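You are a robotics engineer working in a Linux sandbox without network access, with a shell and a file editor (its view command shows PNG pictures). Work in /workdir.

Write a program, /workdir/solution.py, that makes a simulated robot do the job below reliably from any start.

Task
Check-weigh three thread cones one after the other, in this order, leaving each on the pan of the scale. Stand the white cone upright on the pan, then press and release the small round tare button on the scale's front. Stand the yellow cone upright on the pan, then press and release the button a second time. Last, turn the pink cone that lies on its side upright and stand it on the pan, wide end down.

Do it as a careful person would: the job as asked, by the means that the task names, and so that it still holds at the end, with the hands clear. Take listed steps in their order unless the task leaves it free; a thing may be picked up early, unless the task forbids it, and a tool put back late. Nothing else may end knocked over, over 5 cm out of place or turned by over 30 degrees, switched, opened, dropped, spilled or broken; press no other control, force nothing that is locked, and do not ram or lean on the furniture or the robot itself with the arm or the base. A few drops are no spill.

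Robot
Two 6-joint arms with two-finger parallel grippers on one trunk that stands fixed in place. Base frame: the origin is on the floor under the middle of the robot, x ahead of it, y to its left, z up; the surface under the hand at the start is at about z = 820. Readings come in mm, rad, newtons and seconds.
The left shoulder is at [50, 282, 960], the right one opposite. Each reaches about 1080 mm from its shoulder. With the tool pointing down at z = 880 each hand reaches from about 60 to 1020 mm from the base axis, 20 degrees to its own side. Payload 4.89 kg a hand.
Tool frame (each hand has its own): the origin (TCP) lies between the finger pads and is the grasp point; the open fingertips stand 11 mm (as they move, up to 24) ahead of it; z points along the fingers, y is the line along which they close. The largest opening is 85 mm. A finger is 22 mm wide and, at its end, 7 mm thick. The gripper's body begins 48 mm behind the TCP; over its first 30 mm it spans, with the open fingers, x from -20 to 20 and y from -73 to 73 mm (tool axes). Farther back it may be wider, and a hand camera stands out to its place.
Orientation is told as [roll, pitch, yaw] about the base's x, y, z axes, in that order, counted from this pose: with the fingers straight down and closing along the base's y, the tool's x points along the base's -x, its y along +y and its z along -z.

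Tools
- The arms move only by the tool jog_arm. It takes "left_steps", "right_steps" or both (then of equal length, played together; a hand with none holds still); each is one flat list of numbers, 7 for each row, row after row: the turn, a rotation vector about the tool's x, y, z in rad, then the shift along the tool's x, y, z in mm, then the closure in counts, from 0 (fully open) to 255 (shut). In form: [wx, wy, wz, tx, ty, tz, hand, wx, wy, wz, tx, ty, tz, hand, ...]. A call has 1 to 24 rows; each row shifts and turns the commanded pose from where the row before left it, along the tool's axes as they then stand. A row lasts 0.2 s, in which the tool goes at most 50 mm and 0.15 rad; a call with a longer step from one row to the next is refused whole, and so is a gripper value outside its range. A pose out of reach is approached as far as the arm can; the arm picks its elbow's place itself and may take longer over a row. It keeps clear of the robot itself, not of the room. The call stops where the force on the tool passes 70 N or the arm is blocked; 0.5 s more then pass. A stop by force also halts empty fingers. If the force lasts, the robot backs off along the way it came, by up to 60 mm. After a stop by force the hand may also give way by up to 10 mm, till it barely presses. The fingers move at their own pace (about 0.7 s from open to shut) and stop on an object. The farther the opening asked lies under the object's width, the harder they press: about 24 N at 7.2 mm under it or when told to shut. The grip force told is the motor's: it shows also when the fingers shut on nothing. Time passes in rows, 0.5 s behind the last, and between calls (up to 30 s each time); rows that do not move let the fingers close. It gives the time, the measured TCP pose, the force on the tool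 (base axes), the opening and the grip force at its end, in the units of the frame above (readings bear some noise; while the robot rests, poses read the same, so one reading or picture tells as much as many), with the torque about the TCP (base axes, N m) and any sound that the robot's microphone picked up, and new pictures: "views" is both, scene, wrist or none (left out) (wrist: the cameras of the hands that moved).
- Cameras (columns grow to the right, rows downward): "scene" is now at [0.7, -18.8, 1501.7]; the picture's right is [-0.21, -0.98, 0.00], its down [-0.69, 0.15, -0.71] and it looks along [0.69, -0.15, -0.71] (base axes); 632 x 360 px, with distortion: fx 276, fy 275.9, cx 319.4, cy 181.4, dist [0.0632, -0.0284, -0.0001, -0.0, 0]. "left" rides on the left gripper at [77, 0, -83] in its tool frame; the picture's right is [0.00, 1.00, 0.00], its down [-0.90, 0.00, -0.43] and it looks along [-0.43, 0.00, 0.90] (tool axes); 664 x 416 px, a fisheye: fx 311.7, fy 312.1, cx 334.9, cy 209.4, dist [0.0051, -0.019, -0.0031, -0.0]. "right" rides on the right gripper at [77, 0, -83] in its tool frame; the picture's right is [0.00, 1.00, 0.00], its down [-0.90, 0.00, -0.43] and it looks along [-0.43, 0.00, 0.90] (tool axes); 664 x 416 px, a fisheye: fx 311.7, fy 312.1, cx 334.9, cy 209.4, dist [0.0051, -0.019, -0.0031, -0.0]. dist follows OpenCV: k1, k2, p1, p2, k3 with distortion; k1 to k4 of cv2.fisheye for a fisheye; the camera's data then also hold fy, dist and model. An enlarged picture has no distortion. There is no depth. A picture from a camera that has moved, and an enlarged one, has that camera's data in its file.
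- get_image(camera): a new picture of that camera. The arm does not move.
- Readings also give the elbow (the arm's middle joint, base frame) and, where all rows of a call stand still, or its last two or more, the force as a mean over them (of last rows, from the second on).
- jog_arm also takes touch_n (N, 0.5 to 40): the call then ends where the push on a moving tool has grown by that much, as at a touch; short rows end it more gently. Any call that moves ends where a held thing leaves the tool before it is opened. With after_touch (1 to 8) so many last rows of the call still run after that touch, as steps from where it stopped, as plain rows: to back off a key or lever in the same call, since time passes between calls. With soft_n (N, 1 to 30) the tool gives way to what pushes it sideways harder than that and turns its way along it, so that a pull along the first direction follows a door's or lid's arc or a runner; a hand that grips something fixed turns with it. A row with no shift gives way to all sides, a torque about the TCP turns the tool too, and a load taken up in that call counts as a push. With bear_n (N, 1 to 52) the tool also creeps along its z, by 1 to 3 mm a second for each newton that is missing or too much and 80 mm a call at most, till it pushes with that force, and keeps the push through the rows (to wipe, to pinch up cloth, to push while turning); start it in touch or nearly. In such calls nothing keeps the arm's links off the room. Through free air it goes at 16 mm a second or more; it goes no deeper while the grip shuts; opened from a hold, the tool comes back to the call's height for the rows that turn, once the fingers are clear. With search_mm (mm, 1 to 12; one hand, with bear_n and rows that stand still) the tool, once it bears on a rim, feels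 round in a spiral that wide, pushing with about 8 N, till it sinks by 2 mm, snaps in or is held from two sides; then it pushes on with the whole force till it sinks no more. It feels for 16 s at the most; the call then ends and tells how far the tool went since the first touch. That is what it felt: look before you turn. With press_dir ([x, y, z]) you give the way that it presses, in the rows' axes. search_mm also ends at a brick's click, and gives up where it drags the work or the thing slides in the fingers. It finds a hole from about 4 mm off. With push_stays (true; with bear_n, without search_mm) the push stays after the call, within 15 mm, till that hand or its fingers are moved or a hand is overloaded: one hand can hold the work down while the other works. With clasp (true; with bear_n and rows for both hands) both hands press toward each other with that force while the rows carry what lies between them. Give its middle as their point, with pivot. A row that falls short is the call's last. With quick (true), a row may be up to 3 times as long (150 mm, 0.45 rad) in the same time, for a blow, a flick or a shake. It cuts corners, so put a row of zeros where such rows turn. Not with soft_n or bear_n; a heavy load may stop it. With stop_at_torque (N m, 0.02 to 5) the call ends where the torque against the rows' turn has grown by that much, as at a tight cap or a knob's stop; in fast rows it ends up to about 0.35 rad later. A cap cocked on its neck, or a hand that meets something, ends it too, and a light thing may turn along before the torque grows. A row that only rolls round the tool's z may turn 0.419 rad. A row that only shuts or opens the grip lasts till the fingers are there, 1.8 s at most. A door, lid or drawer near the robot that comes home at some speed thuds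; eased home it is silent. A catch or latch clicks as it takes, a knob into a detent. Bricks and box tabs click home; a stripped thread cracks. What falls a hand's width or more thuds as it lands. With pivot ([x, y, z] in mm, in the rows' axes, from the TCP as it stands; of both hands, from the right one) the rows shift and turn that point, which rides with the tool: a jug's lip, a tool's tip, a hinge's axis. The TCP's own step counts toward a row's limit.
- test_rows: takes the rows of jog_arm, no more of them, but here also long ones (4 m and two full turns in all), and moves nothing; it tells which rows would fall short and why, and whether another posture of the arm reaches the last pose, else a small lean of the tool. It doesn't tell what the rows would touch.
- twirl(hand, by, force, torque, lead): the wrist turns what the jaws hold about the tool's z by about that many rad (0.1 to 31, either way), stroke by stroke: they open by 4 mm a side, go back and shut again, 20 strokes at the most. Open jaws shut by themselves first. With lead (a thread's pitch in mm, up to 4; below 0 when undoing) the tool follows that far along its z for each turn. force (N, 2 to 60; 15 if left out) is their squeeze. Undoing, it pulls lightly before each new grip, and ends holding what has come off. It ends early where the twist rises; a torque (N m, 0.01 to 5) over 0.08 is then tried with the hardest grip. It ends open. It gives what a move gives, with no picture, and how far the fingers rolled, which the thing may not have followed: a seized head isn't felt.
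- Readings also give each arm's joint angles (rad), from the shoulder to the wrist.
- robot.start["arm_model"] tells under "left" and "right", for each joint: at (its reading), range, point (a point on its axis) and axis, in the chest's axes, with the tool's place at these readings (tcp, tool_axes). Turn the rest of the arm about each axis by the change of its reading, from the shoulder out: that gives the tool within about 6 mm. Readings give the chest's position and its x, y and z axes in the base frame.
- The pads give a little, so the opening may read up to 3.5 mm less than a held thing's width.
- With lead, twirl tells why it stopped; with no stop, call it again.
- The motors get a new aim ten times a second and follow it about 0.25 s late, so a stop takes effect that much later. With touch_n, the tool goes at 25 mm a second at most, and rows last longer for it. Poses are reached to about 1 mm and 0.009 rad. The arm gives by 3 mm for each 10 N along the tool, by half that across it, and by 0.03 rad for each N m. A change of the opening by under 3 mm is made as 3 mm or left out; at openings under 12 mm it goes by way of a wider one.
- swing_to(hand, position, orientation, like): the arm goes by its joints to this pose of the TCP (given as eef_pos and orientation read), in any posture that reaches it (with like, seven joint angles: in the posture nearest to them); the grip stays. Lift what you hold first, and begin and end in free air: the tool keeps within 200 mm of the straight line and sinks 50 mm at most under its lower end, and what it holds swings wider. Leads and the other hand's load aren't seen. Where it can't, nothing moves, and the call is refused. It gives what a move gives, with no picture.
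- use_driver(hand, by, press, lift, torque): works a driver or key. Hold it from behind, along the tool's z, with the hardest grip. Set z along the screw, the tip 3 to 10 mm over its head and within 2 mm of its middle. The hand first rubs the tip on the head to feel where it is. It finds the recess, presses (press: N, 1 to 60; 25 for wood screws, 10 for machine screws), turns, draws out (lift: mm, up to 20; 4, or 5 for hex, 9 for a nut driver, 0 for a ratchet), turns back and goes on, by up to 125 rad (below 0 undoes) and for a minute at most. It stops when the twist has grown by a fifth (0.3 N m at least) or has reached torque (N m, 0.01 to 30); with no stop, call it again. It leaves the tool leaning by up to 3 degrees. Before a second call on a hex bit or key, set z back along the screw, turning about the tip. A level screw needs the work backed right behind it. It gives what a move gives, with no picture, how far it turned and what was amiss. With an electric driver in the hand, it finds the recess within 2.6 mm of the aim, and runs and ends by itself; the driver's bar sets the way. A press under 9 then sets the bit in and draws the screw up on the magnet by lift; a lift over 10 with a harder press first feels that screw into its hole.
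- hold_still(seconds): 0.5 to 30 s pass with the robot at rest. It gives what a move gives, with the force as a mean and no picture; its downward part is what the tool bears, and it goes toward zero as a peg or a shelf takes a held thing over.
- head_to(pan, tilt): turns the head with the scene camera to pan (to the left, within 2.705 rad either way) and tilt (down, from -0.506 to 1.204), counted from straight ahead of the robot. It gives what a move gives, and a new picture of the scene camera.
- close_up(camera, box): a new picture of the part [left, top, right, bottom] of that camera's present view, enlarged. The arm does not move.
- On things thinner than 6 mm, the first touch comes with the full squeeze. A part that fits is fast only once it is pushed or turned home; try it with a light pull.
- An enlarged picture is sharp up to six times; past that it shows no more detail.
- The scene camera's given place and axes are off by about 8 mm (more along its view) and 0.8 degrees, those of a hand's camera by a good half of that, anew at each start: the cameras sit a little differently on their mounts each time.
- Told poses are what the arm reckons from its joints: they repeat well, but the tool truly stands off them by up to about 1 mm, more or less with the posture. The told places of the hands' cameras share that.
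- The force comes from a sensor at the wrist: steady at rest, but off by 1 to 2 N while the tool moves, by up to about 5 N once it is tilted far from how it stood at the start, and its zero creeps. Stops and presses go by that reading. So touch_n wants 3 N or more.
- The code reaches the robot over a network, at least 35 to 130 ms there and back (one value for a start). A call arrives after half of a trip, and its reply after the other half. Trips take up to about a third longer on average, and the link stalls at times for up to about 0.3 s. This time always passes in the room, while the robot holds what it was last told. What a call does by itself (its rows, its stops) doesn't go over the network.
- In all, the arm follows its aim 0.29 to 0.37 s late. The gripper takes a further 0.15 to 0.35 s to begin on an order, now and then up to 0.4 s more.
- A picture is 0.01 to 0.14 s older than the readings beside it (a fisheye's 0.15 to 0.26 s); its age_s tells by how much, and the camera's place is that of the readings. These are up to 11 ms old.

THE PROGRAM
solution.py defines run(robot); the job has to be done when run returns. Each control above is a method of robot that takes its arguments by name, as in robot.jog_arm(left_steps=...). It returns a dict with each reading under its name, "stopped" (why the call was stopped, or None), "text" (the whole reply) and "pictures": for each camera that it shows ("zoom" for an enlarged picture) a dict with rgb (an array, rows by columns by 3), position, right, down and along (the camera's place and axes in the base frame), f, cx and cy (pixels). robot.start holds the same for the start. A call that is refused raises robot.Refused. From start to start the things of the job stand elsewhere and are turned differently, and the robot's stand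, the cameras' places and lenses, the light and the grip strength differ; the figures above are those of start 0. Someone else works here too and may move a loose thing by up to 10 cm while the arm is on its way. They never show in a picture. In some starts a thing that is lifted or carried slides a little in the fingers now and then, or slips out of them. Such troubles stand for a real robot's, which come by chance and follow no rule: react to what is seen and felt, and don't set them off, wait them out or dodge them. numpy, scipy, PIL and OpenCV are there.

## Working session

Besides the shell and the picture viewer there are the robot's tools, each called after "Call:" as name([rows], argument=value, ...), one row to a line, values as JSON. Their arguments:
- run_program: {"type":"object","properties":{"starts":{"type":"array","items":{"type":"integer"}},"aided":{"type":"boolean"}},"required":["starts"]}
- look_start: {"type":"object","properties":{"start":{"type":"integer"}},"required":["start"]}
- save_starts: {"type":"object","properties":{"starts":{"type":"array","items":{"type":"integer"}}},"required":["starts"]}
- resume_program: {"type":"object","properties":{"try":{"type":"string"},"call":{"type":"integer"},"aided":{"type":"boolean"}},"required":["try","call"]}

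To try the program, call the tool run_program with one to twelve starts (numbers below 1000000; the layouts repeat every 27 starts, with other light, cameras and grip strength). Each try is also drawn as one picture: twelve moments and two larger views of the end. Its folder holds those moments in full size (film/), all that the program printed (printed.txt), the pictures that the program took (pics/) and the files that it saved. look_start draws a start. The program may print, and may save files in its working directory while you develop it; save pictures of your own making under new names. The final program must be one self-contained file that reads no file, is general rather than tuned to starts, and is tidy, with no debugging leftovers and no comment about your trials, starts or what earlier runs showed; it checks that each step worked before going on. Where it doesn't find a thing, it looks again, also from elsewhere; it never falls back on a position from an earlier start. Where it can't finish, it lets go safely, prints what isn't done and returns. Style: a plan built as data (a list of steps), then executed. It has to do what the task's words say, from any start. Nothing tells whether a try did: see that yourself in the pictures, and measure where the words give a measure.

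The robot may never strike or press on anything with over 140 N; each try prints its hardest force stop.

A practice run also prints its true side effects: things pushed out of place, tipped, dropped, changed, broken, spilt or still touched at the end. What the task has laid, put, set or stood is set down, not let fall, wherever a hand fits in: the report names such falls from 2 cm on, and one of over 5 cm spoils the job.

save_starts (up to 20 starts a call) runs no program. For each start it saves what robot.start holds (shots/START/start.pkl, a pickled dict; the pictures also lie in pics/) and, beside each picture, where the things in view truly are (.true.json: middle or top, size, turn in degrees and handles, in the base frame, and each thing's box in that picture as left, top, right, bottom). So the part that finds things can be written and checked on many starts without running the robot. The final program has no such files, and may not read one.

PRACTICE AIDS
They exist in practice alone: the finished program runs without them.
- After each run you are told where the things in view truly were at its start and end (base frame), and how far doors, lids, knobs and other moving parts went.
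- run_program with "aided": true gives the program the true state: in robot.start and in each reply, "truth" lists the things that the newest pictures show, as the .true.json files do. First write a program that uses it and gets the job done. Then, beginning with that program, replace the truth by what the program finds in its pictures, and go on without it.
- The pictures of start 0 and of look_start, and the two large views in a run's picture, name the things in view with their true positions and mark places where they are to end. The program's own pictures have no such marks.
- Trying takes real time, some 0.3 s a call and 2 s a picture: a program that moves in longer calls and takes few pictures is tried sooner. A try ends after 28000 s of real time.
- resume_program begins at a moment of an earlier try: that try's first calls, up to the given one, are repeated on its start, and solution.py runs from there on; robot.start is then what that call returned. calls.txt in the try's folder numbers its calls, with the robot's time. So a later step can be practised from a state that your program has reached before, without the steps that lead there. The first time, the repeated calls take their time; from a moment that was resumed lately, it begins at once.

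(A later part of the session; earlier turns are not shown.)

View /workdir/runs/016_start23/film.png

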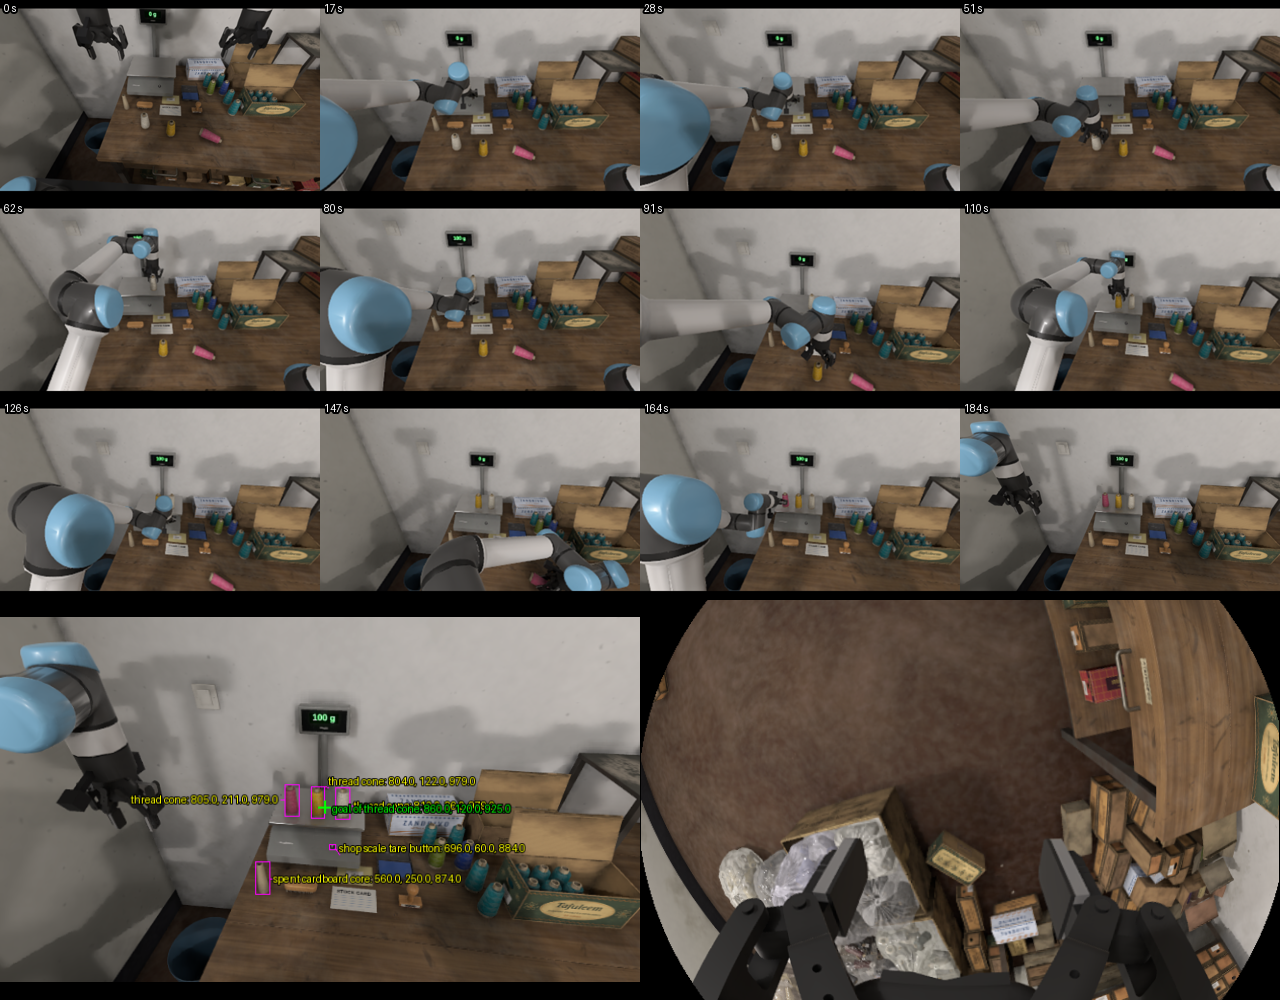

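```bash
cd /workdir && wc -l src/*.py && cat src/p1_head.py src/p2_vision.py
```

```text
   45 src/dev_tail.py
  195 src/p1_head.py
  269 src/p2_vision.py
  132 src/p3_arm.py
  405 src/p4_job.py
 1046 total
"""Check-weigh three thread cones on a shop scale.

The job is the list PLAN.  Things are found by fitting their known shapes to the
pictures; every step is checked, and tried again after a slip or a surprise.
Lengths are in mm, angles in rad, places in the robot's base frame.
"""
from dataclasses import dataclass
from itertools import islice

import cv2
import numpy as np
from scipy.optimize import least_squares, minimize
from scipy.spatial.transform import Rotation

PLAN = [
    ("find_scale", (), "find the scale"),
    ("stand", ("white",), "stand the white cone on the pan"),
    ("tare", (), "press and release the tare button"),
    ("stand", ("yellow",), "stand the yellow cone on the pan"),
    ("tare", (), "press and release the tare button a second time"),
    ("stand", ("pink",), "stand the pink cone on the pan, wide end down"),
    ("check", (), "leave all three cones standing on the pan, hands clear"),
]

BENCH_Z = 820.0
UP = np.array([0.0, 0.0, 1.0])
DOWNWARD = np.diag([-1.0, 1.0, -1.0])

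# A cone's parts, each as circles: (height over the wide end, radius).
FLANGE = ((0.0, 21.5), (10.0, 18.0))
THREAD = tuple(np.linspace((11.0, 24.0), (97.5, 17.7), 5))
TIP = ((97.5, 9.7), (108.0, 9.5))
CONE_LENGTH = 108.0
TAPER = 0.073
LYING_HEIGHT = 20.5

# The scale in its own axes: origin in the middle of the pan's top, x to its back.
PAN_HEIGHT = 105.0
PAN_HALF = np.array([116.0, 160.0])
BUTTON = np.array([-164.0, -60.0, -39.0])
BUTTON_AXIS = np.array([0.51, 0.0, -0.86])
DISPLAY = np.array([135.0, 0.0, 270.0])
# The outline of its front, each edge as: from, to, points on it, the way out of the body.
BODY_EDGES = (((-200, -140, -105), (-200, 140, -105), 40, (-1, 0, 0)),
              ((-195, -145, -60), (-135, -145, -25), 10, (0, -1, 0)),
              ((-195, 145, -60), (-135, 145, -25), 10, (0, 1, 0)))
# Its bulk as boxes (low corner, high corner): body with pan, front in two steps, display.
SCALE_BOXES = np.array([((-116, -160, -105), (160, 160, 0)), ((-160, -145, -105), (0, 145, -14)),
                        ((-200, -145, -105), (0, 145, -38)), ((105, -100, 0), (165, 100, 320))], float)
SLOTS = {"white": (-50, -85), "yellow": (-50, 0), "pink": (-45, 88)}
SPARE_SLOTS = ((-65, 110), (-65, -110), (-65, 45), (-65, -45), (25, 90), (25, 0), (25, -90))

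TRAVEL_Z = BENCH_Z + PAN_HEIGHT + CONE_LENGTH + 32
GRIP_HEIGHT = 76.0
HOVER = 32.0
OPEN, AJAR, SHUT = 76.0, 62.0, 0.0
SHUT_TIPS = 23.0
SEEN = 0.58
ATTEMPTS = 12


class Mishap(Exception):
    """Something went wrong that another try may mend."""


class Slip(Mishap):
    """The cone did not stay in the fingers."""


class GiveUp(Exception):
    """A step cannot be done."""


# ---------------------------------------------------------------- geometry

def unit(v):
    return np.asarray(v, float) / np.linalg.norm(v)


def level(heading):
    return np.array([np.cos(heading), np.sin(heading), 0.0])


def heading_of(v):
    return np.arctan2(v[1], v[0])


def wrap(angle):
    return (angle + np.pi) % (2 * np.pi) - np.pi


def turn(rotvec):
    return Rotation.from_rotvec(rotvec).as_matrix()


def gap(a, b):
    return float(np.linalg.norm(np.asarray(a) - b))


@dataclass
class Cone:
    """A cone's middle, its axis toward the narrow end, and how well a picture bore it out."""
    centre: np.ndarray
    axis: np.ndarray
    score: float = 0.0

    @property
    def upright(self):
        return self.axis[2] > 0.95

    @property
    def lying(self):
        return abs(self.axis[2]) < 0.5

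    def at(self, height):
        return self.centre + self.axis * (height - CONE_LENGTH / 2)

    def outline(self, part):
        """Points on the circles of one of its parts."""
        x, y, z = self.axis
        u = unit([-y, x, 0.0] if abs(z) < 0.9 else [0.0, -z, y])
        a = np.linspace(0, 2 * np.pi, 24, endpoint=False)[:, None]
        circle = np.cos(a) * u + np.sin(a) * np.cross(self.axis, u)
        return np.vstack([self.at(height) + radius * circle for height, radius in part])


def lying_cone(surface_z, x, y, heading):
    """A cone on its side, with its narrow end toward a heading."""
    return Cone(np.array([x, y, surface_z + LYING_HEIGHT]), unit(level(heading) - TAPER * UP))


@dataclass
class Scale:
    pan: np.ndarray
    yaw: float

    @classmethod
    def from_button(cls, button, yaw):
        return cls(button - turn(yaw * UP) @ BUTTON, yaw)

    def to_base(self, local):
        return self.pan + np.asarray(local, float) @ turn(self.yaw * UP).T

    def to_local(self, points):
        return (points - self.pan) @ turn(self.yaw * UP)

    def over_pan(self, points, margin=0.0):
        return np.all(np.abs(self.to_local(points)[..., :2]) < PAN_HALF - margin, axis=-1)

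    def distance(self, points):
        """How far points are from the scale's bulk."""
        local = self.to_local(points)[..., None, :]
        return np.linalg.norm(local - np.clip(local, SCALE_BOXES[:, 0], SCALE_BOXES[:, 1]), axis=-1).min(-1)


@dataclass
class Pose:
    """The tool's place, and its axes as columns."""
    position: np.ndarray
    axes: np.ndarray

    def near(self, other, distance, angle):
        return gap(self.position, other.position) < distance and gap(self.axes, other.axes) < 1.41 * angle

    def shifted(self, offset):
        return Pose(self.position + offset, self.axes)

    def back(self, distance):
        return self.shifted(-distance * self.axes[:, 2])

    def at_height(self, z):
        return self.shifted((z - self.position[2]) * UP)

    def raised(self):
        """A pose above this one at which the hand and its camera pass over everything."""
        lean = np.hypot(*self.axes[:2, 2])
        if self.position[2] > TRAVEL_Z + 25 * lean - 3:
            return self
        yaw = heading_of(self.axes[:, 1]) - np.pi / 2
        return Pose(self.position, tool_axes(yaw)).at_height(max(self.position[2], TRAVEL_Z))

    def take(self, cone):
        """A cone in the tool's axes."""
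        return Cone((cone.centre - self.position) @ self.axes, cone.axis @ self.axes)

    def give(self, held):
        """A cone given in the tool's axes, in the base frame."""
        return Cone(self.position + self.axes @ held.centre, self.axes @ held.axis)


def tool_axes(yaw, lean=0.0):
    """Fingers down, leaning toward the heading yaw and closing across it."""
    return turn(yaw * UP) @ turn([0, -lean, 0]) @ DOWNWARD


# ---------------------------------------------------------------- pictures

def ramp(x, low, high):
    return np.clip((x - low) / (high - low), 0, 1)


def blur(image, sigma):
    return cv2.GaussianBlur(image, (0, 0), sigma)


def log_colours(rgb, sigma):
    """Log of red over green, log of blue over green, and log brightness."""
    r, g, b = cv2.split(np.log(blur(rgb.astype(np.float32), sigma) + 6))
    return r - g, b - g, (r + g + b) / 3


def colour_cast(rgb):
    """The tint that a camera gives to grey things, read off the walls and the scale."""
    red, blue, light = log_colours(rgb, 1.0)
    tints = np.stack([red, blue], -1)[(light > np.log(70)) & (rgb.max(-1) < 245)]
    cast = np.zeros(2)
    for radius in (0.2, 0.12, 0.08):
        near = tints[np.linalg.norm(tints - cast, axis=1) < radius]
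        if len(near):
            cast = np.median(near, axis=0)
    return cast


def camera_place(picture, mount):
    """A camera's place and axes (as rows), corrected by a shift and a turn in its own axes."""
    axes = np.array([picture["right"], picture["down"], picture["along"]], float)
    return picture["position"] + mount[:3] @ axes, turn(mount[3:]) @ axes


class View:
    """One picture with its camera."""

    def __init__(self, picture, cast, mount=np.zeros(6)):
        self.data = picture
        self.eye, self.axes = camera_place(picture, mount)
        red, blue, self.light = log_colours(picture["rgb"], 1.0)
        self.red, self.blue = red - np.float32(cast[0]), blue - np.float32(cast[1])

    def project(self, points):
        d = self.data
        x, y, z = np.moveaxis((points - self.eye) @ self.axes.T, -1, 0)
        k = d.get("dist", np.zeros(4))
        off = np.hypot(x, y) + 1e-9
        angle = np.minimum(np.arctan2(off, z), 1.4)
        if d.get("model") == "fisheye":
            radius = angle * np.polyval([k[3], k[2], k[1], k[0], 1], angle ** 2)
        else:
            radius = np.tan(angle) * np.polyval([k[1], k[0], 1], np.minimum(np.tan(angle) ** 2, 2.5))
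        return np.stack([d["cx"] + d["f"] * radius * x / off,
                         d["cy"] + d.get("fy", d["f"]) * radius * y / off], -1)

    def sample(self, layer, points):
        """A layer's values where a grid of points appears; 0 outside the picture."""
        return cv2.remap(layer, self.project(points).astype(np.float32), None, cv2.INTER_LINEAR)

    def onto(self, point, z):
        """Where the line of sight through a point meets the height z."""
        return self.eye + (point - self.eye) * (z - self.eye[2]) / (point[2] - self.eye[2])

    def thread(self, colour):
        """Maps of how much each pixel looks like thread of that colour, from 0 to 1."""
        red, blue = self.red, self.blue
        if colour == "pink":
            maps = [ramp(red, 0.25, 0.45) * ramp(blue, -0.12, 0.12)]
        elif colour == "yellow":
            maps = [ramp(blue, -0.38, -0.62) * ramp(red, 0.02, 0.12) * ramp(red + 0.4 * blue, 0.16, 0.06)]
        else:
            # White thread is far less warm than wood, and a little warmer than steel or card.
            pale = (ramp(red - blue, 0.27, 0.17) * ramp(np.abs(red + blue + 0.03), 0.2, 0.12)
                    * ramp(self.light, np.log(40), np.log(60)))
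            maps = [pale * ramp(red - blue, -0.16, -0.08), pale * ramp(red - blue, 0.02, 0.07)]
        return [(m * ramp(self.light, np.log(14), np.log(24))).astype(np.float32) for m in maps]

    def glow(self):
        """How much each pixel looks like the display's green light."""
        return ramp(-np.maximum(self.red, self.blue), 0.15, 0.35) * ramp(self.light, np.log(50), np.log(100))


def grid(middle, half, step):
    """Points on a level square around a place; rows run along x."""
    span = np.arange(-half, half + 1e-6, step)
    return middle + np.stack(np.meshgrid(span, span, [0.0], indexing="ij"), -1)[:, :, 0]


def peaks(response, floor, count, apart):
    """The strongest local maxima of an image, as (row, column)."""
    top = (response >= cv2.dilate(response, np.ones((apart, apart), np.uint8))) & (response > floor)
    return sorted(zip(*np.nonzero(top)), key=lambda at: -response[at])[:count]


def climb(score, start, steps):
    """The best parameters near a start, and their score."""
    start, steps = np.asarray(start, float), np.asarray(steps, float)
    simplex = np.vstack([np.zeros(len(start)), np.eye(len(start))])
    found = minimize(lambda p: -score(start + p * steps), simplex[0], method="Nelder-Mead",
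                     options=dict(initial_simplex=simplex, xatol=0.03, fatol=1e-3, maxfev=250))
    return start + found.x * steps, -found.fun


def cone_score(view, like, cone):
    """Thread colour inside the cone's silhouette less thread colour just around it."""
    hulls = [view.project(cone.outline(THREAD))]
    for part, end, way in ((TIP, THREAD[-1][0], 1), (FLANGE, THREAD[0][0], -1)):
        if way * (view.eye - cone.at(end)) @ cone.axis > 0:
            hulls.append(view.project(cone.outline(part)))
    rim = max(2, int(round(6 * view.data["f"] / gap(cone.centre, view.eye))))
    left, top = np.maximum(hulls[0].min(0) - rim - 1, 0).astype(int)
    right, bottom = np.maximum(hulls[0].max(0) + rim + 2, 0).astype(int)
    window = like[top:bottom, left:right]
    if window.size < 50:
        return 0.0
    inside = np.zeros(window.shape, np.uint8)
    for hull, value in zip(hulls, (1, 0, 0)):
        corners = cv2.convexHull(np.round((hull - [left, top]) * 16).astype(np.int32))
        cv2.fillConvexPoly(inside, corners, value, shift=4)
    around = cv2.dilate(inside, cv2.getStructuringElement(cv2.MORPH_ELLIPSE, (2 * rim + 1,) * 2)) - inside
    shown = inside.sum() / max(cv2.contourArea(cv2.convexHull(hulls[0].astype(np.float32))), 1)
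    return (cv2.mean(window, inside)[0] - cv2.mean(window, around)[0]) * min(1.0, shown / 0.55)


def fit_cone(view, like, make, start, steps):
    """Fit a cone, made from some parameters by make, to a picture."""
    best, score = climb(lambda p: cone_score(view, like, make(*p)), start, steps)
    cone = make(*best)
    cone.score = score
    return cone


def fit_resting(view, like, guess):
    """Fit a cone that may only slide and turn on its surface."""
    def make(dx, dy, spin=0.0):
        return Cone(guess.centre + [dx, dy, 0], turn(spin * UP) @ guess.axis)

    steps = [8, 8, 0.2] if guess.lying else [8, 8]
    cone = fit_cone(view, like, make, np.zeros(len(steps)), steps)
    # Flat things such as cards pass more easily for a lying cone than for a standing one.
    cone.score -= 0.12 * cone.lying
    return cone


def guesses(view, like, surface_z, seen_at):
    """Cones along a line of sight: standing on either end, and lying either way round."""
    standing = view.onto(seen_at, surface_z + CONE_LENGTH / 2)
    x, y, _ = view.onto(seen_at, surface_z + LYING_HEIGHT)
    way = max(np.arange(0, np.pi, np.pi / 12),
              key=lambda heading: cone_score(view, like, lying_cone(surface_z, x, y, heading)))
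    return [Cone(standing, UP), Cone(standing, -UP),
            lying_cone(surface_z, x, y, way), lying_cone(surface_z, x, y, way + np.pi)]


def spot_cones(view, colour, scale, middle, half):
    """Cones of that colour at rest on the bench or the pan around a place, best fit first."""
    found = []
    for like in view.thread(colour):
        for z, on_pan in ((BENCH_Z, False), (BENCH_Z + PAN_HEIGHT, True)):
            points = grid(np.array([middle[0], middle[1], z + 35]), half, 4.0)
            flat = view.sample(like, points)
            response = (blur(flat, 3) - blur(flat, 10)) * (scale.over_pan(points, -20 * on_pan) == on_pan)
            for at in peaks(response, 0.12, 4, 13):
                fits = [fit_resting(view, like, guess) for guess in guesses(view, like, z, points[at])]
                found += [cone for cone in fits
                          if scale.over_pan(cone.centre) == on_pan and scale.distance(cone.centre) > 5]
    return sorted(found, key=lambda cone: -cone.score)


def spot_again(view, colour, cone):
    """A cone that was seen before, fitted anew."""
    return max((fit_resting(view, like, cone) for like in view.thread(colour)), key=lambda fit: fit.score)


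def spot_held(view, colour, pose, held):
    """How a cone sits between the pads, where it can only slide and swing; None if unclear."""
    def make(x, z, swing):
        return pose.give(Cone(np.array([x, 0.0, z]), turn([0, swing, 0]) @ held.axis))

    fits = [fit_cone(view, like, make, [held.centre[0], held.centre[2], swing], [5, 5, 0.1])
            for like in view.thread(colour) for swing in (0.0, 0.3, -0.3)]
    best = max(fits, key=lambda cone: cone.score)
    return pose.take(best) if best.score > SEEN else None


def spot_display(view):
    """Roughly where the scale's lit display is, or None."""
    points = grid(np.array([700.0, 0.0, BENCH_Z + PAN_HEIGHT + DISPLAY[2]]), 700, 4.0)
    lit = peaks(blur(view.sample(view.glow(), points), 5), 0.04, 1, 9)
    return points[lit[0]] if lit else None


def spot_buttons(view, middle, half):
    """Small dark discs on plain grey at the button's height, best first."""
    points = grid(np.array([middle[0], middle[1], BENCH_Z + PAN_HEIGHT + BUTTON[2]]), half, 1.0)
    light = view.sample(view.light, points)
    tint = view.sample(np.hypot(view.red, view.blue), points)
    radius = np.hypot(*np.mgrid[-24:25, -24:25])

    def mean(layer, low, high):
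        ring = ((radius >= low) & (radius <= high)).astype(np.float32)
        return cv2.filter2D(layer, -1, ring / ring.sum())

    around = mean(light, 14, 24)
    spread = np.sqrt(np.maximum(mean(light ** 2, 14, 24) - around ** 2, 0))
    response = around - mean(light, 3, 8.5) - 1.2 * spread - 3 * mean(tint, 0, 24)
    return [disc_middle(view, points[at]) for at in peaks(response, 0.05, 6, 21)]


def disc_middle(view, near):
    """The middle of the dark disc at a place."""
    points = grid(near, 20, 0.25)
    light = view.sample(view.light, points)
    dark = (light < np.median(light) - 0.25).astype(np.uint8)
    blobs, _ = cv2.findContours(dark, cv2.RETR_EXTERNAL, cv2.CHAIN_APPROX_NONE)
    for hull in map(cv2.convexHull, blobs):
        m = cv2.moments(hull)
        if 120 < m["m00"] * 0.25 ** 2 < 450:
            return points[0, 0] + 0.25 * np.array([m["m01"], m["m10"], 0]) / m["m00"]
    return near


def spot_scale(view, middle, half):
    """The scale whose button lies around a place, turned so that its grey body fits; or None."""
    grey = ramp(np.hypot(view.red, view.blue), 0.2, 0.07).astype(np.float32)
    edges = np.vstack([np.linspace(a, b, count) for a, b, count, _ in BODY_EDGES])
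    outward = np.vstack([np.tile(way, (count, 1)) for _, _, count, way in BODY_EDGES])
    band = outward * np.array([2.0, 5.0, 8.0, 12.0])[:, None, None]

    def outline_score(button, yaw, dx=0.0, dy=0.0):
        scale = Scale.from_button(button + [dx, dy, 0], yaw)
        inside, outside = (view.sample(grey, scale.to_base(edges + way * band)) for way in (-1, 1))
        return float((inside - outside).mean())

    fits = []
    for button in spot_buttons(view, middle, half):
        yaw = max(np.radians(np.arange(-70, 71, 2)), key=lambda a: outline_score(button, a))
        (yaw, dx, dy), score = climb(lambda p: outline_score(button, *p), [yaw, 0, 0], [0.03, 3, 3])
        if score > 0.4 and np.hypot(dx, dy) < 15:
            fits.append((score, Scale.from_button(button, yaw)))
    return max(fits, key=lambda fit: fit[0])[1] if fits else None


def shows_zero(view):
    """Whether the display reads a bare "0 g", which is short; None if no text is seen."""
    rows, columns = np.nonzero(view.glow() > 0.5)
    if len(rows) < 100:
        return None
    width, height = (np.ptp(np.percentile(v, [0.5, 99.5])) for v in (columns, rows))
    return bool(width < 1.8 * height)


def fit_mount(sightings, button):
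    """How a hand camera sits off its told place, from (picture, seen place) of the button."""
    told = [camera_place(picture, np.zeros(6)) for picture, _ in sightings]
    rays = [unit(axes @ (seen - eye)) for (eye, axes), (_, seen) in zip(told, sightings)]

    def misses(p):
        out = [p[:3] / 5, p[3:6] / 0.01, [p[8] / 1.5]]
        for (picture, _), ray in zip(sightings, rays):
            eye, axes = camera_place(picture, p[:6])
            out.append(np.cross(axes @ (button + p[6:] - eye), ray) / 0.7)
        return np.concatenate(out)

    fit = least_squares(misses, np.zeros(9), loss="soft_l1", x_scale=[1] * 3 + [0.01] * 3 + [1] * 3)
    return fit.x[:6], button + fit.x[6:]
```

```bash
cd /workdir && cat src/p3_arm.py
```

```text
# ---------------------------------------------------------------- arms

class Arm:
    """One arm with its gripper and its hand camera."""

    def __init__(self, robot, side):
        self.robot, self.side, self.reading = robot, side, robot.start
        self.sign = 1 if side == "left" else -1
        self.base = np.add(robot.start["chest position"], robot.start["arm_model"][side]["point"][0])
        self.cast = colour_cast(robot.start["pictures"][side]["rgb"])
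        self.mount, self.calibrated = np.zeros(6), False
        self.opening, self.taken_at = OPEN, None

    @property
    def pose(self):
        angles = self.reading[f"{self.side}_orientation"]
        return Pose(np.array(self.reading[f"{self.side}_eef_pos"], float),
                    Rotation.from_euler("xyz", angles).as_matrix() @ DOWNWARD)

    @property
    def width(self):
        return self.reading[f"{self.side}_gripper_width"]

    @property
    def rest(self):
        """Where the hand waits, out of the head's view and the other arm's way."""
        heading, reach = (0.0, 360) if self.side == "left" else (-1.85, 570)
        return Pose(self.base + reach * level(heading), tool_axes(heading)).at_height(BENCH_Z + 350)

    def ahead(self, point):
        """The heading of the arm's plane when its wrist is over a point."""
        reach = (point - self.base)[:2]
        return heading_of(reach) + self.sign * np.arcsin(min(1.0, 133 / np.linalg.norm(reach)))

    def between(self, start, path, step, swing):
        """Poses along a path, which turns the way round that the wrist's roll allows."""
        def angles(pose):
            roll, pitch, yaw = Rotation.from_matrix(pose.axes @ DOWNWARD).as_euler("xyz")
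            ahead = self.ahead(pose.back(240).position)
            return np.array([roll, pitch, ahead + wrap(yaw - ahead)])

        poses = []
        for a, b in zip([start, *path], path):
            first, last = angles(a), angles(b)
            count = int(max(gap(a.position, b.position) / step, gap(first, last) / swing)) + 1
            for t in np.linspace(0, 1, count + 1)[1:]:
                axes = Rotation.from_euler("xyz", first + t * (last - first)).as_matrix() @ DOWNWARD
                poses.append(Pose(a.position + t * (b.position - a.position), axes))
        return poses

    def rows(self, poses):
        closure = int(np.clip(round(255 * (1 - self.opening / 85.0)), 0, 255))
        return [[*Rotation.from_matrix(a.axes.T @ b.axes).as_rotvec().tolist(),
                 *((b.position - a.position) @ a.axes).tolist(), closure]
                for a, b in zip([self.pose, *poses], poses)]

    def send(self, control, rows, **options):
        return control(**{f"{self.side}_steps": [value for row in rows for value in row]}, **options)

    def reaches(self, path):
        """Whether the arm can follow a path from where it is."""
        for step in (120, 200, 400, 4000):
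            poses = self.between(self.pose, path, step, step / 200)
            if len(poses) <= 24:
                break
        try:
            return "fall short" not in self.send(self.robot.test_rows, self.rows(poses))["text"]
        except self.robot.Refused:
            return False

    def jog(self, rows, **options):
        """Play rows; tell whether a touch ended them, and raise at any other stop."""
        for first in range(0, len(rows), 24):
            self.reading = self.send(self.robot.jog_arm, rows[first:first + 24], **options)
            stop = self.reading["stopped"] or ""
            if self.taken_at and ("left the tool" in stop or self.width < 12):
                self.wait(1.5)
                if self.width >= 12:
                    raise Slip("the cone slid in the fingers")
                self.taken_at = None
                raise Slip("the cone slipped out")
            if "as was asked" in stop:
                return True
            if stop:
                raise Mishap(stop)
        return False

    def move(self, *path, step=40, **options):
        touched = self.jog(self.rows(self.between(self.pose, path, step, 0.12)), **options)
        if not touched and gap(self.pose.position, path[-1].position) > 6:
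            raise Mishap(f"the {self.side} hand fell short of its aim")
        return touched

    def way_to(self, pose):
        """A path that goes up, over everything and well round the shoulder, and down."""
        first, last = self.pose.raised(), pose.raised()
        headings = [heading_of(p.position - self.base) for p in (first, last)]
        if np.ptp(headings) < 1.4:
            return [first, last, pose]
        via = Pose(self.base + 500 * level(np.mean(headings)), tool_axes(np.mean(headings)))
        return [first, via.at_height(max(first.position[2], last.position[2])), last, pose]

    def travel(self, pose):
        if not self.pose.near(pose, 3, 0.035):
            self.move(*self.way_to(pose))

    def wait(self, seconds):
        self.reading = self.robot.hold_still(seconds=seconds)

    def grip(self, opening):
        self.opening, self.taken_at = opening, None
        self.jog(self.rows([self.pose]))

    def look(self):
        self.jog(self.rows([self.pose] * 2), views="wrist")
        return View(self.reading["pictures"][self.side], self.cast, self.mount)

    def bulk(self, pose, opening):
        """The fingers, gripper, camera and wrist at a pose, as balls: middles and radii."""
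        y = opening / 2
        balls = [(0, 0, -90, 42), (0, 0, -140, 42), (0, 0, -190, 45), (0, 0, -242, 60),
                 (77, 0, -83, 28), (45, 0, -105, 25)]
        for side in (-1, 1):
            balls += [(0, side * (y + 3), 8, 10), (0, side * (y + 9), -14, 12),
                      (0, side * (y + 12), -38, 16), (0, side * (y / 2 + 32), -62, 20)]
        balls = np.array(balls, float)
        middles = pose.position + balls[:, :3] @ pose.axes.T
        across = level(self.ahead(middles[3]) + np.pi / 2)
        wrist = middles[3] + 100 * unit(np.cross(across, pose.axes[:, 2]))
        return np.vstack([middles, wrist, wrist + 130 * self.sign * across]), np.r_[balls[:, 3], 58, 58]
```

```bash
cd /workdir && sed -n 1,420p src/p4_job.py
```

```text
# ---------------------------------------------------------------- ways to take and put a cone

def grips(arm, cone, leans):
    """Tool poses that hold a cone: by its top if it stands, else across its middle.

    A cone on its narrow end is taken aslant, so that it can be laid down.  For a
    lying cone a positive lean points the fingers toward the wide end, so that
    they come from above once it stands.
    """
    yaws = arm.ahead(cone.centre) + np.array([0.0, 0.6, -0.6, 1.2, -1.2, 1.7, -1.7])
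    if cone.upright:
        return [Pose(cone.at(GRIP_HEIGHT), tool_axes(yaw, lean)) for lean in (0.0, 0.35) for yaw in yaws]
    if not cone.lying:
        return [Pose(cone.at(42) - 7 * level(yaw), tool_axes(yaw, 0.8)) for yaw in yaws]
    heading, dip = heading_of(cone.axis), np.arcsin(-cone.axis[2])
    return [Pose(cone.at(55) + 7 * UP, axes) for lean in leans
            for axes in (tool_axes(heading, -(lean - dip)), tool_axes(heading + np.pi, lean - dip))]


def way_in(grip, cone):
    """From the pose for a last look at a cone to the grip."""
    if not cone.lying:
        return [grip.shifted(68 * UP), grip]
    return [grip.back(60).shifted(25 * UP), grip.back(30).shifted(8 * UP), grip]


def way_out(put, cone):
    """Where the open hand goes after it has set a cone down."""
    return put.shifted(64 * UP) if put.axes[2, 2] < -0.9 or cone.lying else put.back(85)


def putting(held, target, heading):
    """The tool pose that brings a held cone to a target, leaning along a heading or against it."""
    poses = []
    for yaw in (heading, heading + np.pi):
        lean = np.arctan2(-held.axis[0], -held.axis[2]) - np.arctan2(target.axis @ level(yaw), target.axis[2])
        axes = tool_axes(yaw, lean)
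        poses.append(Pose(target.centre - axes @ held.centre, axes))
    if target.lying:
        return min(poses, key=lambda pose: pose.axes[2, 2])
    return poses[int(poses[0].axes[:, 2] @ level(heading) < -0.2)]


@dataclass
class Move:
    """One way to take a cone and set it down elsewhere."""
    grip: Pose
    carry: list
    put: Pose
    target: Cone


# ---------------------------------------------------------------- the job

class Job:
    def __init__(self, robot):
        self.robot = robot
        self.left, self.right = Arm(robot, "left"), Arm(robot, "right")
        self.cast = colour_cast(robot.start["pictures"]["scene"]["rgb"])
        self.scale = None
        self.cones = {}
        self.free_places = []

    # ----- looking

    def clear_view(self):
        for arm in (self.right, self.left):
            arm.travel(arm.rest)

    def use(self, arm):
        """Send the other arm to rest and have this one's camera calibrated."""
        other = self.right if arm is self.left else self.left
        other.travel(other.rest)
        if not arm.calibrated:
            self.calibrate(arm)

    def head_view(self, pan, tilt):
        return View(self.robot.head_to(pan=pan, tilt=tilt)["pictures"]["scene"], self.cast)

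    def enlarge(self, view, point, radius):
        """An enlarged head picture of what lies around a point."""
        middle, size = view.project(point), np.array(view.light.shape[::-1])
        half = radius * view.data["f"] / ((point - view.eye) @ view.axes[2])
        box = np.clip([middle - half, middle + half], 0, size - 1).astype(int)
        if (box[1] - box[0]).min() < 10:
            return view
        return View(self.robot.close_up(camera="scene", box=box.ravel().tolist())["pictures"]["zoom"], self.cast)

    def head_toward(self, point):
        x, y, z = point - self.robot.start["pictures"]["scene"]["position"]
        return self.head_view(float(np.arctan2(y, x)), float(np.arctan2(-z, np.hypot(x, y))))

    def find_scale(self):
        self.clear_view()
        for pan, tilt in ((0.0, 0.7), (0.25, 0.55), (-0.4, 0.6), (0.6, 0.6)):
            view = self.head_view(pan, tilt)
            display = spot_display(view)
            if display is None:
                continue
            front = display + [-250, 0, BUTTON[2] - DISPLAY[2]]
            self.scale = spot_scale(self.enlarge(view, front, 300), front, 300)
            if self.scale:
                for colour in SLOTS:
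                    seen = spot_cones(view, colour, self.scale, (600, 0), 600)
                    if seen and seen[0].score > SEEN:
                        self.cones[colour] = seen[0]
                try:
                    return self.use(self.left)
                except Mishap as mishap:
                    print(f"scale: {mishap}")
                    self.clear_view()
        raise GiveUp("no scale was found")

    def facing_button(self, distance, roll=0.0):
        """The pose that points at the button along the way it is pressed."""
        axes = tool_axes(self.scale.yaw, np.arctan2(BUTTON_AXIS[0], -BUTTON_AXIS[2])) @ turn([0, 0, roll])
        return Pose(self.scale.to_base(BUTTON), axes).back(distance)

    def face_scale(self, arm):
        """Bring the hand before the button, looking from elsewhere until the scale is seen."""
        for offset in ((0, 0, 0), (-30, 50, 40), (-70, -30, 80), (-90, 40, 120)):
            arm.travel(self.facing_button(130).shifted(offset))
            seen = spot_scale(arm.look(), self.scale.to_base(BUTTON), 130)
            if seen:
                self.scale = seen
                return arm.move(self.facing_button(130))
        raise Mishap("the button is not to be seen")

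    def calibrate(self, arm):
        """Find how the hand camera truly sits by looking at the button from several sides."""
        self.face_scale(arm)
        button, sightings = self.scale.to_base(BUTTON), []
        for pose in (self.facing_button(130, 1.2), self.facing_button(70), self.facing_button(130, -1.2),
                     self.facing_button(190), Pose(button + [-40, 0, 170], tool_axes(self.scale.yaw))):
            if arm.reaches([pose]):
                arm.move(pose)
                view = arm.look()
                sightings += [(view.data, seen) for seen in spot_buttons(view, button, 50)[:1]]
        if len(sightings) >= 3:
            arm.mount, button = fit_mount(sightings, button)
            self.scale = Scale.from_button(button, self.scale.yaw)
        arm.calibrated = True

    def look_at(self, arm, colour, place, leans):
        """Look at a place with the first lean that is within reach; give the cone if it is around."""
        for lean in leans:
            distance = max(140, (TRAVEL_Z + 25 * abs(lean) - place[2]) / np.cos(lean))
            pose = Pose(place, tool_axes(arm.ahead(place), lean)).back(distance)
            if arm.reaches(arm.way_to(pose)):
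                arm.travel(pose)
                seen = spot_cones(arm.look(), colour, self.scale, place, 240)
                return seen[0] if seen and seen[0].score > SEEN else None
        return None

    def leads(self, colour):
        """Places to look for a cone: where it was, what the head sees, then all over the bench."""
        if colour in self.cones:
            yield self.cones.pop(colour).centre
        tried = []
        for pan, tilt in ((0.0, 0.8), (-0.4, 0.95), (0.3, 0.95)):
            self.clear_view()
            for cone in spot_cones(self.head_view(pan, tilt), colour, self.scale, (600, 0), 600):
                if cone.score > SEEN - 0.15 and all(gap(cone.centre, place) > 80 for place in tried):
                    tried.append(cone.centre)
                    yield cone.centre
        yield self.scale.to_base([-30, 0, 30])
        for x, y in ((-270, 60), (-270, -180), (-480, 60), (-480, -180), (-480, -420), (-100, -260)):
            yield self.scale.to_base([x, y, 30 - PAN_HEIGHT])

    def find(self, colour):
        """The cone as a hand camera sees it from close by, from straight above or else aslant."""
        for place in self.leads(colour):
            arm = self.left if gap(place[:2], self.left.base[:2]) < 880 or place[1] > -100 else self.right
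            self.use(arm)
            for leans in ((0.0, 0.45, 0.7), (0.45, 0.7, -0.4)):
                cone = self.look_at(arm, colour, place, leans)
                if cone and gap(cone.centre, place) > 45:
                    place = cone.centre
                    cone = self.look_at(arm, colour, place, leans)
                if cone:
                    self.cones[colour] = cone
                    return cone
        raise GiveUp(f"the {colour} cone is nowhere to be seen")

    def reads_zero(self):
        """Whether the scale reads zero; None if its display cannot be read."""
        return shows_zero(self.enlarge(self.head_toward(self.scale.pan), self.scale.to_base(DISPLAY), 90))

    # ----- planning

    def room(self, arm, colour, path, opening, held=None):
        """The least distance from the hand and its load to the scale and the other cones."""
        others = [cone.at(height) for name, cone in self.cones.items() if name != colour
                  for height in (15, 35, 55, 75, 90)]
        least = np.inf
        for pose in [path[0], *arm.between(path[0], path[1:], 25, 0.25)]:
            middles, radii = arm.bulk(pose, opening)
            least = min(least, (np.minimum(self.scale.distance(middles), middles[:, 2] - BENCH_Z) - radii).min())
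            if held:
                middles = np.vstack([middles, *(pose.give(held).at(height) for height in (15, 45, 75))])
                radii = np.r_[radii, 24, 22, 20]
            if others:
                least = min(least, (np.linalg.norm(middles[:, None] - others, axis=-1).min(1) - radii - 22).min())
        return least

    def onto_pan(self, arm, colour, cone, grip):
        """Moves that stand a cone, held so, on the pan."""
        held = grip.take(cone)
        for slot in (SLOTS[colour], *SLOTS.values(), *SPARE_SLOTS):
            target = Cone(self.scale.to_base([*slot, CONE_LENGTH / 2]), UP)
            for heading in (-0.2, 0.1, -0.5, 0.45, -0.9, 0.9):
                put = putting(held, target, self.scale.yaw + heading)
                over = put.shifted(HOVER * UP)
                carry = [grip.at_height(max(over.position[2], grip.position[2] + HOVER))]
                if not self.scale.over_pan(cone.centre):
                    lane = min(slot[1], BUTTON[1] - 55) if slot[1] < BUTTON[1] else max(slot[1], BUTTON[1] + 55)
                    carry += [Pose(self.scale.to_base([x, lane, 0]), put.axes).at_height(over.position[2])
                              for x in (-240, -130)]
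                yield Move(grip, [*carry, over], put, target)

    def onto_bench(self, arm, colour, cone, grip):
        """Moves that lay a cone on a free place, turned so that it is easy to stand up."""
        for offset in (0.0, 0.6, -0.6, 1.2, -1.2, np.pi, 2.5, -2.5):
            for place in self.free_places:
                target = lying_cone(BENCH_Z, *place[:2], self.left.ahead(place) + offset)
                put = putting(grip.take(cone), target, heading_of(target.axis))
                height = max(grip.position[2], put.position[2] + 100) + HOVER
                regrip = grips(self.left, target, [0.7])[0]
                if self.room(self.left, colour, way_in(regrip, target), OPEN) > 5:
                    yield Move(grip, [grip.at_height(height), put.at_height(height), put.shifted(HOVER * UP)],
                               put, target)

    def choose_move(self, arm, colour, cone, failed):
        """The first move that is within reach, clear and untried, to the pan if there is one; or None."""
        kinds = [(self.onto_pan, (0.7, 0.6, 0.8, 0.52))] if cone.upright or cone.lying else []
        if not cone.upright:
            kinds.append((self.onto_bench, (0.0, -0.35, 0.35, -0.65)))
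        for margin in (8, 1, -6):
            for moves, leans in kinds:
                for grip in grips(arm, cone, leans):
                    if any(grip.near(other, 20, 0.08) for other in failed):
                        continue
                    entry = way_in(grip, cone)
                    approach = arm.way_to(entry[0]) + entry[1:]
                    if self.room(arm, colour, entry, AJAR) < min(margin, 4) or not arm.reaches(approach):
                        continue
                    clear = (move for move in moves(arm, colour, cone, grip)
                             if self.room(arm, colour, [*move.carry, move.put], 42, grip.take(cone)) > margin
                             and self.room(arm, colour, [move.put, way_out(move.put, move.target)], AJAR) > margin - 4)
                    for move in islice(clear, 8):
                        if arm.reaches([*approach, *move.carry, move.put, way_out(move.put, move.target)]):
                            return move
        return None

    # ----- handling

    def take(self, arm, colour, cone, move):
        """Close the fingers on a cone, after a last look; give how it sits in the hand."""
        entry = way_in(move.grip, cone)
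        arm.opening = OPEN if self.room(arm, colour, entry, OPEN) > 6 else AJAR
        arm.travel(entry[0])
        seen = spot_again(arm.look(), colour, cone)
        shift = seen.centre - cone.centre
        if seen.score < SEEN or np.linalg.norm(shift) > 12 or seen.axis @ cone.axis < 0.985:
            raise Mishap("the cone is not seen where it was")
        self.cones[colour] = cone = seen
        if arm.move(*(pose.shifted(shift) for pose in entry), step=12, touch_n=8):
            raise Mishap("the hand met something on its way in")
        arm.grip(SHUT)
        if not 34 < arm.width < 49:
            raise Mishap(f"the fingers closed to {arm.width:.0f} mm, which is no grip on the thread")
        arm.taken_at = arm.pose
        held = arm.pose.take(cone)
        return Cone(held.centre * [1, 0, 1], unit(held.axis * [1, 0, 1]))

    def carry(self, arm, colour, held, move):
        """Carry a held cone over its place; give the pose that sets it down there."""
        arm.move(*move.carry, step=30)
        if move.target.lying:
            return move.put
        seen = spot_held(arm.look(), colour, arm.pose, held) or held
        axes = move.put.axes
        if seen.axis @ held.axis < np.cos(0.14):
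            swing = np.arctan2(seen.axis[0], seen.axis[2]) - np.arctan2(held.axis[0], held.axis[2])
            axes = axes @ turn([0, -wrap(swing), 0])
        return Pose(move.target.at(0) - axes @ seen.at(0), axes)

    def set_down(self, arm, put):
        """Lower the held cone until the surface bears it."""
        if gap(arm.pose.axes, put.axes) > 0.05 or gap(arm.pose.position[:2], put.position[:2]) > 3:
            arm.move(put.at_height(max(arm.pose.position[2], put.position[2] + HOVER - 8)), step=20)
        near, deep = put.shifted(14 * UP), put.shifted(-14 * UP)
        touches = [np.inf]
        for _ in range(5):
            poses = arm.between(arm.pose, [near], 5, 0.1) if arm.pose.position[2] > near.position[2] else []
            poses += arm.between((poses or [arm.pose])[-1], [deep], 1.8, 0.1)
            if not arm.jog(arm.rows(poses), touch_n=4):
                break
            touches.append(arm.pose.position[2])
            if abs(touches[-1] - put.position[2]) < 5 or touches[-2] - touches[-1] < 2:
                return
        raise Mishap("the cone met no surface")

    def let_go(self, arm):
        """Free a hand: lower a load where it was taken until it rests, open, and draw away."""
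        try:
            if arm.taken_at:
                height = max(arm.pose.position[2], arm.taken_at.position[2] + PAN_HEIGHT + HOVER)
                arm.move(arm.pose.at_height(height), arm.taken_at.at_height(height), step=25)
                arm.move(arm.taken_at.shifted(-10 * UP), step=3, touch_n=4)
        except Mishap as mishap:
            print(f"putting back: {mishap}")
        try:
            arm.grip(max(arm.opening, AJAR))
            away = [arm.pose.back(30), arm.pose.back(30).raised()]
            arm.move(*(away if arm.reaches(away) else [arm.pose.shifted(60 * UP), arm.pose.raised()]), step=20)
        except Mishap as mishap:
            print(f"drawing away: {mishap}")

    def stand(self, colour):
        """Go on until the cone is seen standing on the pan; tell whether it had to be handled."""
        failed, doubt = [], False
        for attempt in range(ATTEMPTS):
            arm, move = self.left, None
            try:
                if doubt:
                    self.use(arm)
                    self.face_scale(arm)
                cone = self.find(colour)
                if cone.upright and self.scale.over_pan(cone.centre, 30):
                    return attempt > 0
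                if attempt == 0 and not cone.lying and not self.scale.over_pan(cone.centre):
                    self.free_places.append(cone.centre)
                for arm in (self.left, self.right):
                    self.use(arm)
                    move = self.choose_move(arm, colour, cone, failed)
                    if move:
                        break
                else:
                    raise GiveUp(f"no arm can get at the {colour} cone")
                held = self.take(arm, colour, cone, move)
                try:
                    self.set_down(arm, self.carry(arm, colour, held, move))
                finally:
                    below = arm.pose.give(held).centre
                    below[2] = BENCH_Z + PAN_HEIGHT * self.scale.over_pan(below) + CONE_LENGTH / 2
                    self.cones[colour] = Cone(below, UP)
                arm.grip(AJAR)
                arm.move(way_out(arm.pose, move.target), step=20)
            except Mishap as mishap:
                print(f"{colour} cone: {mishap}")
                doubt = move is not None and not isinstance(mishap, Slip)
                if doubt:
                    failed.append(move.grip)
                self.let_go(arm)
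        raise GiveUp(f"the {colour} cone would not stand on the pan")

    def press(self, arm, force):
        """Press the button with the shut fingertips and release it; tell whether it clicked."""
        arm.opening = SHUT
        self.face_scale(arm)
        arm.move(self.facing_button(SHUT_TIPS + 11), step=25)
        inward = arm.between(arm.pose, [self.facing_button(SHUT_TIPS - 8 - force / 3)], 1.0 + force / 40, 0.1)
        arm.jog(arm.rows(inward), touch_n=force)
        clicked = "click" in arm.reading.get("heard", "")
        arm.move(self.facing_button(130))
        arm.opening = OPEN
        return clicked

    def tare(self):
        arm = self.left
        for force in (10, 22, 40):
            try:
                self.use(arm)
                clicked = self.press(arm, force)
            except Mishap as mishap:
                print(f"tare button: {mishap}")
                self.let_go(arm)
                continue
            for _ in range(5):
                arm.wait(1.0)
                if self.reads_zero():
                    return
            if clicked:
                return print("tare button: it clicked, but the display could not be read as zero")
        raise GiveUp("the scale does not tare")

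    def check(self):
        for _ in range(3):
            if not any([self.stand(colour) for colour in SLOTS]):
                return self.clear_view()
        raise GiveUp("the cones do not stay standing")


def run(robot):
    job = Job(robot)
    for done, (step, arguments, words) in enumerate(PLAN):
        try:
            getattr(job, step)(*arguments)
        except (GiveUp, Mishap, robot.Refused) as trouble:
            for arm in (job.left, job.right):
                job.let_go(arm)
            print(f"Stopped: {trouble}. Not done: {'; '.join(words for _, _, words in PLAN[done:])}.")
            return
        print(f"done: {words}")
```

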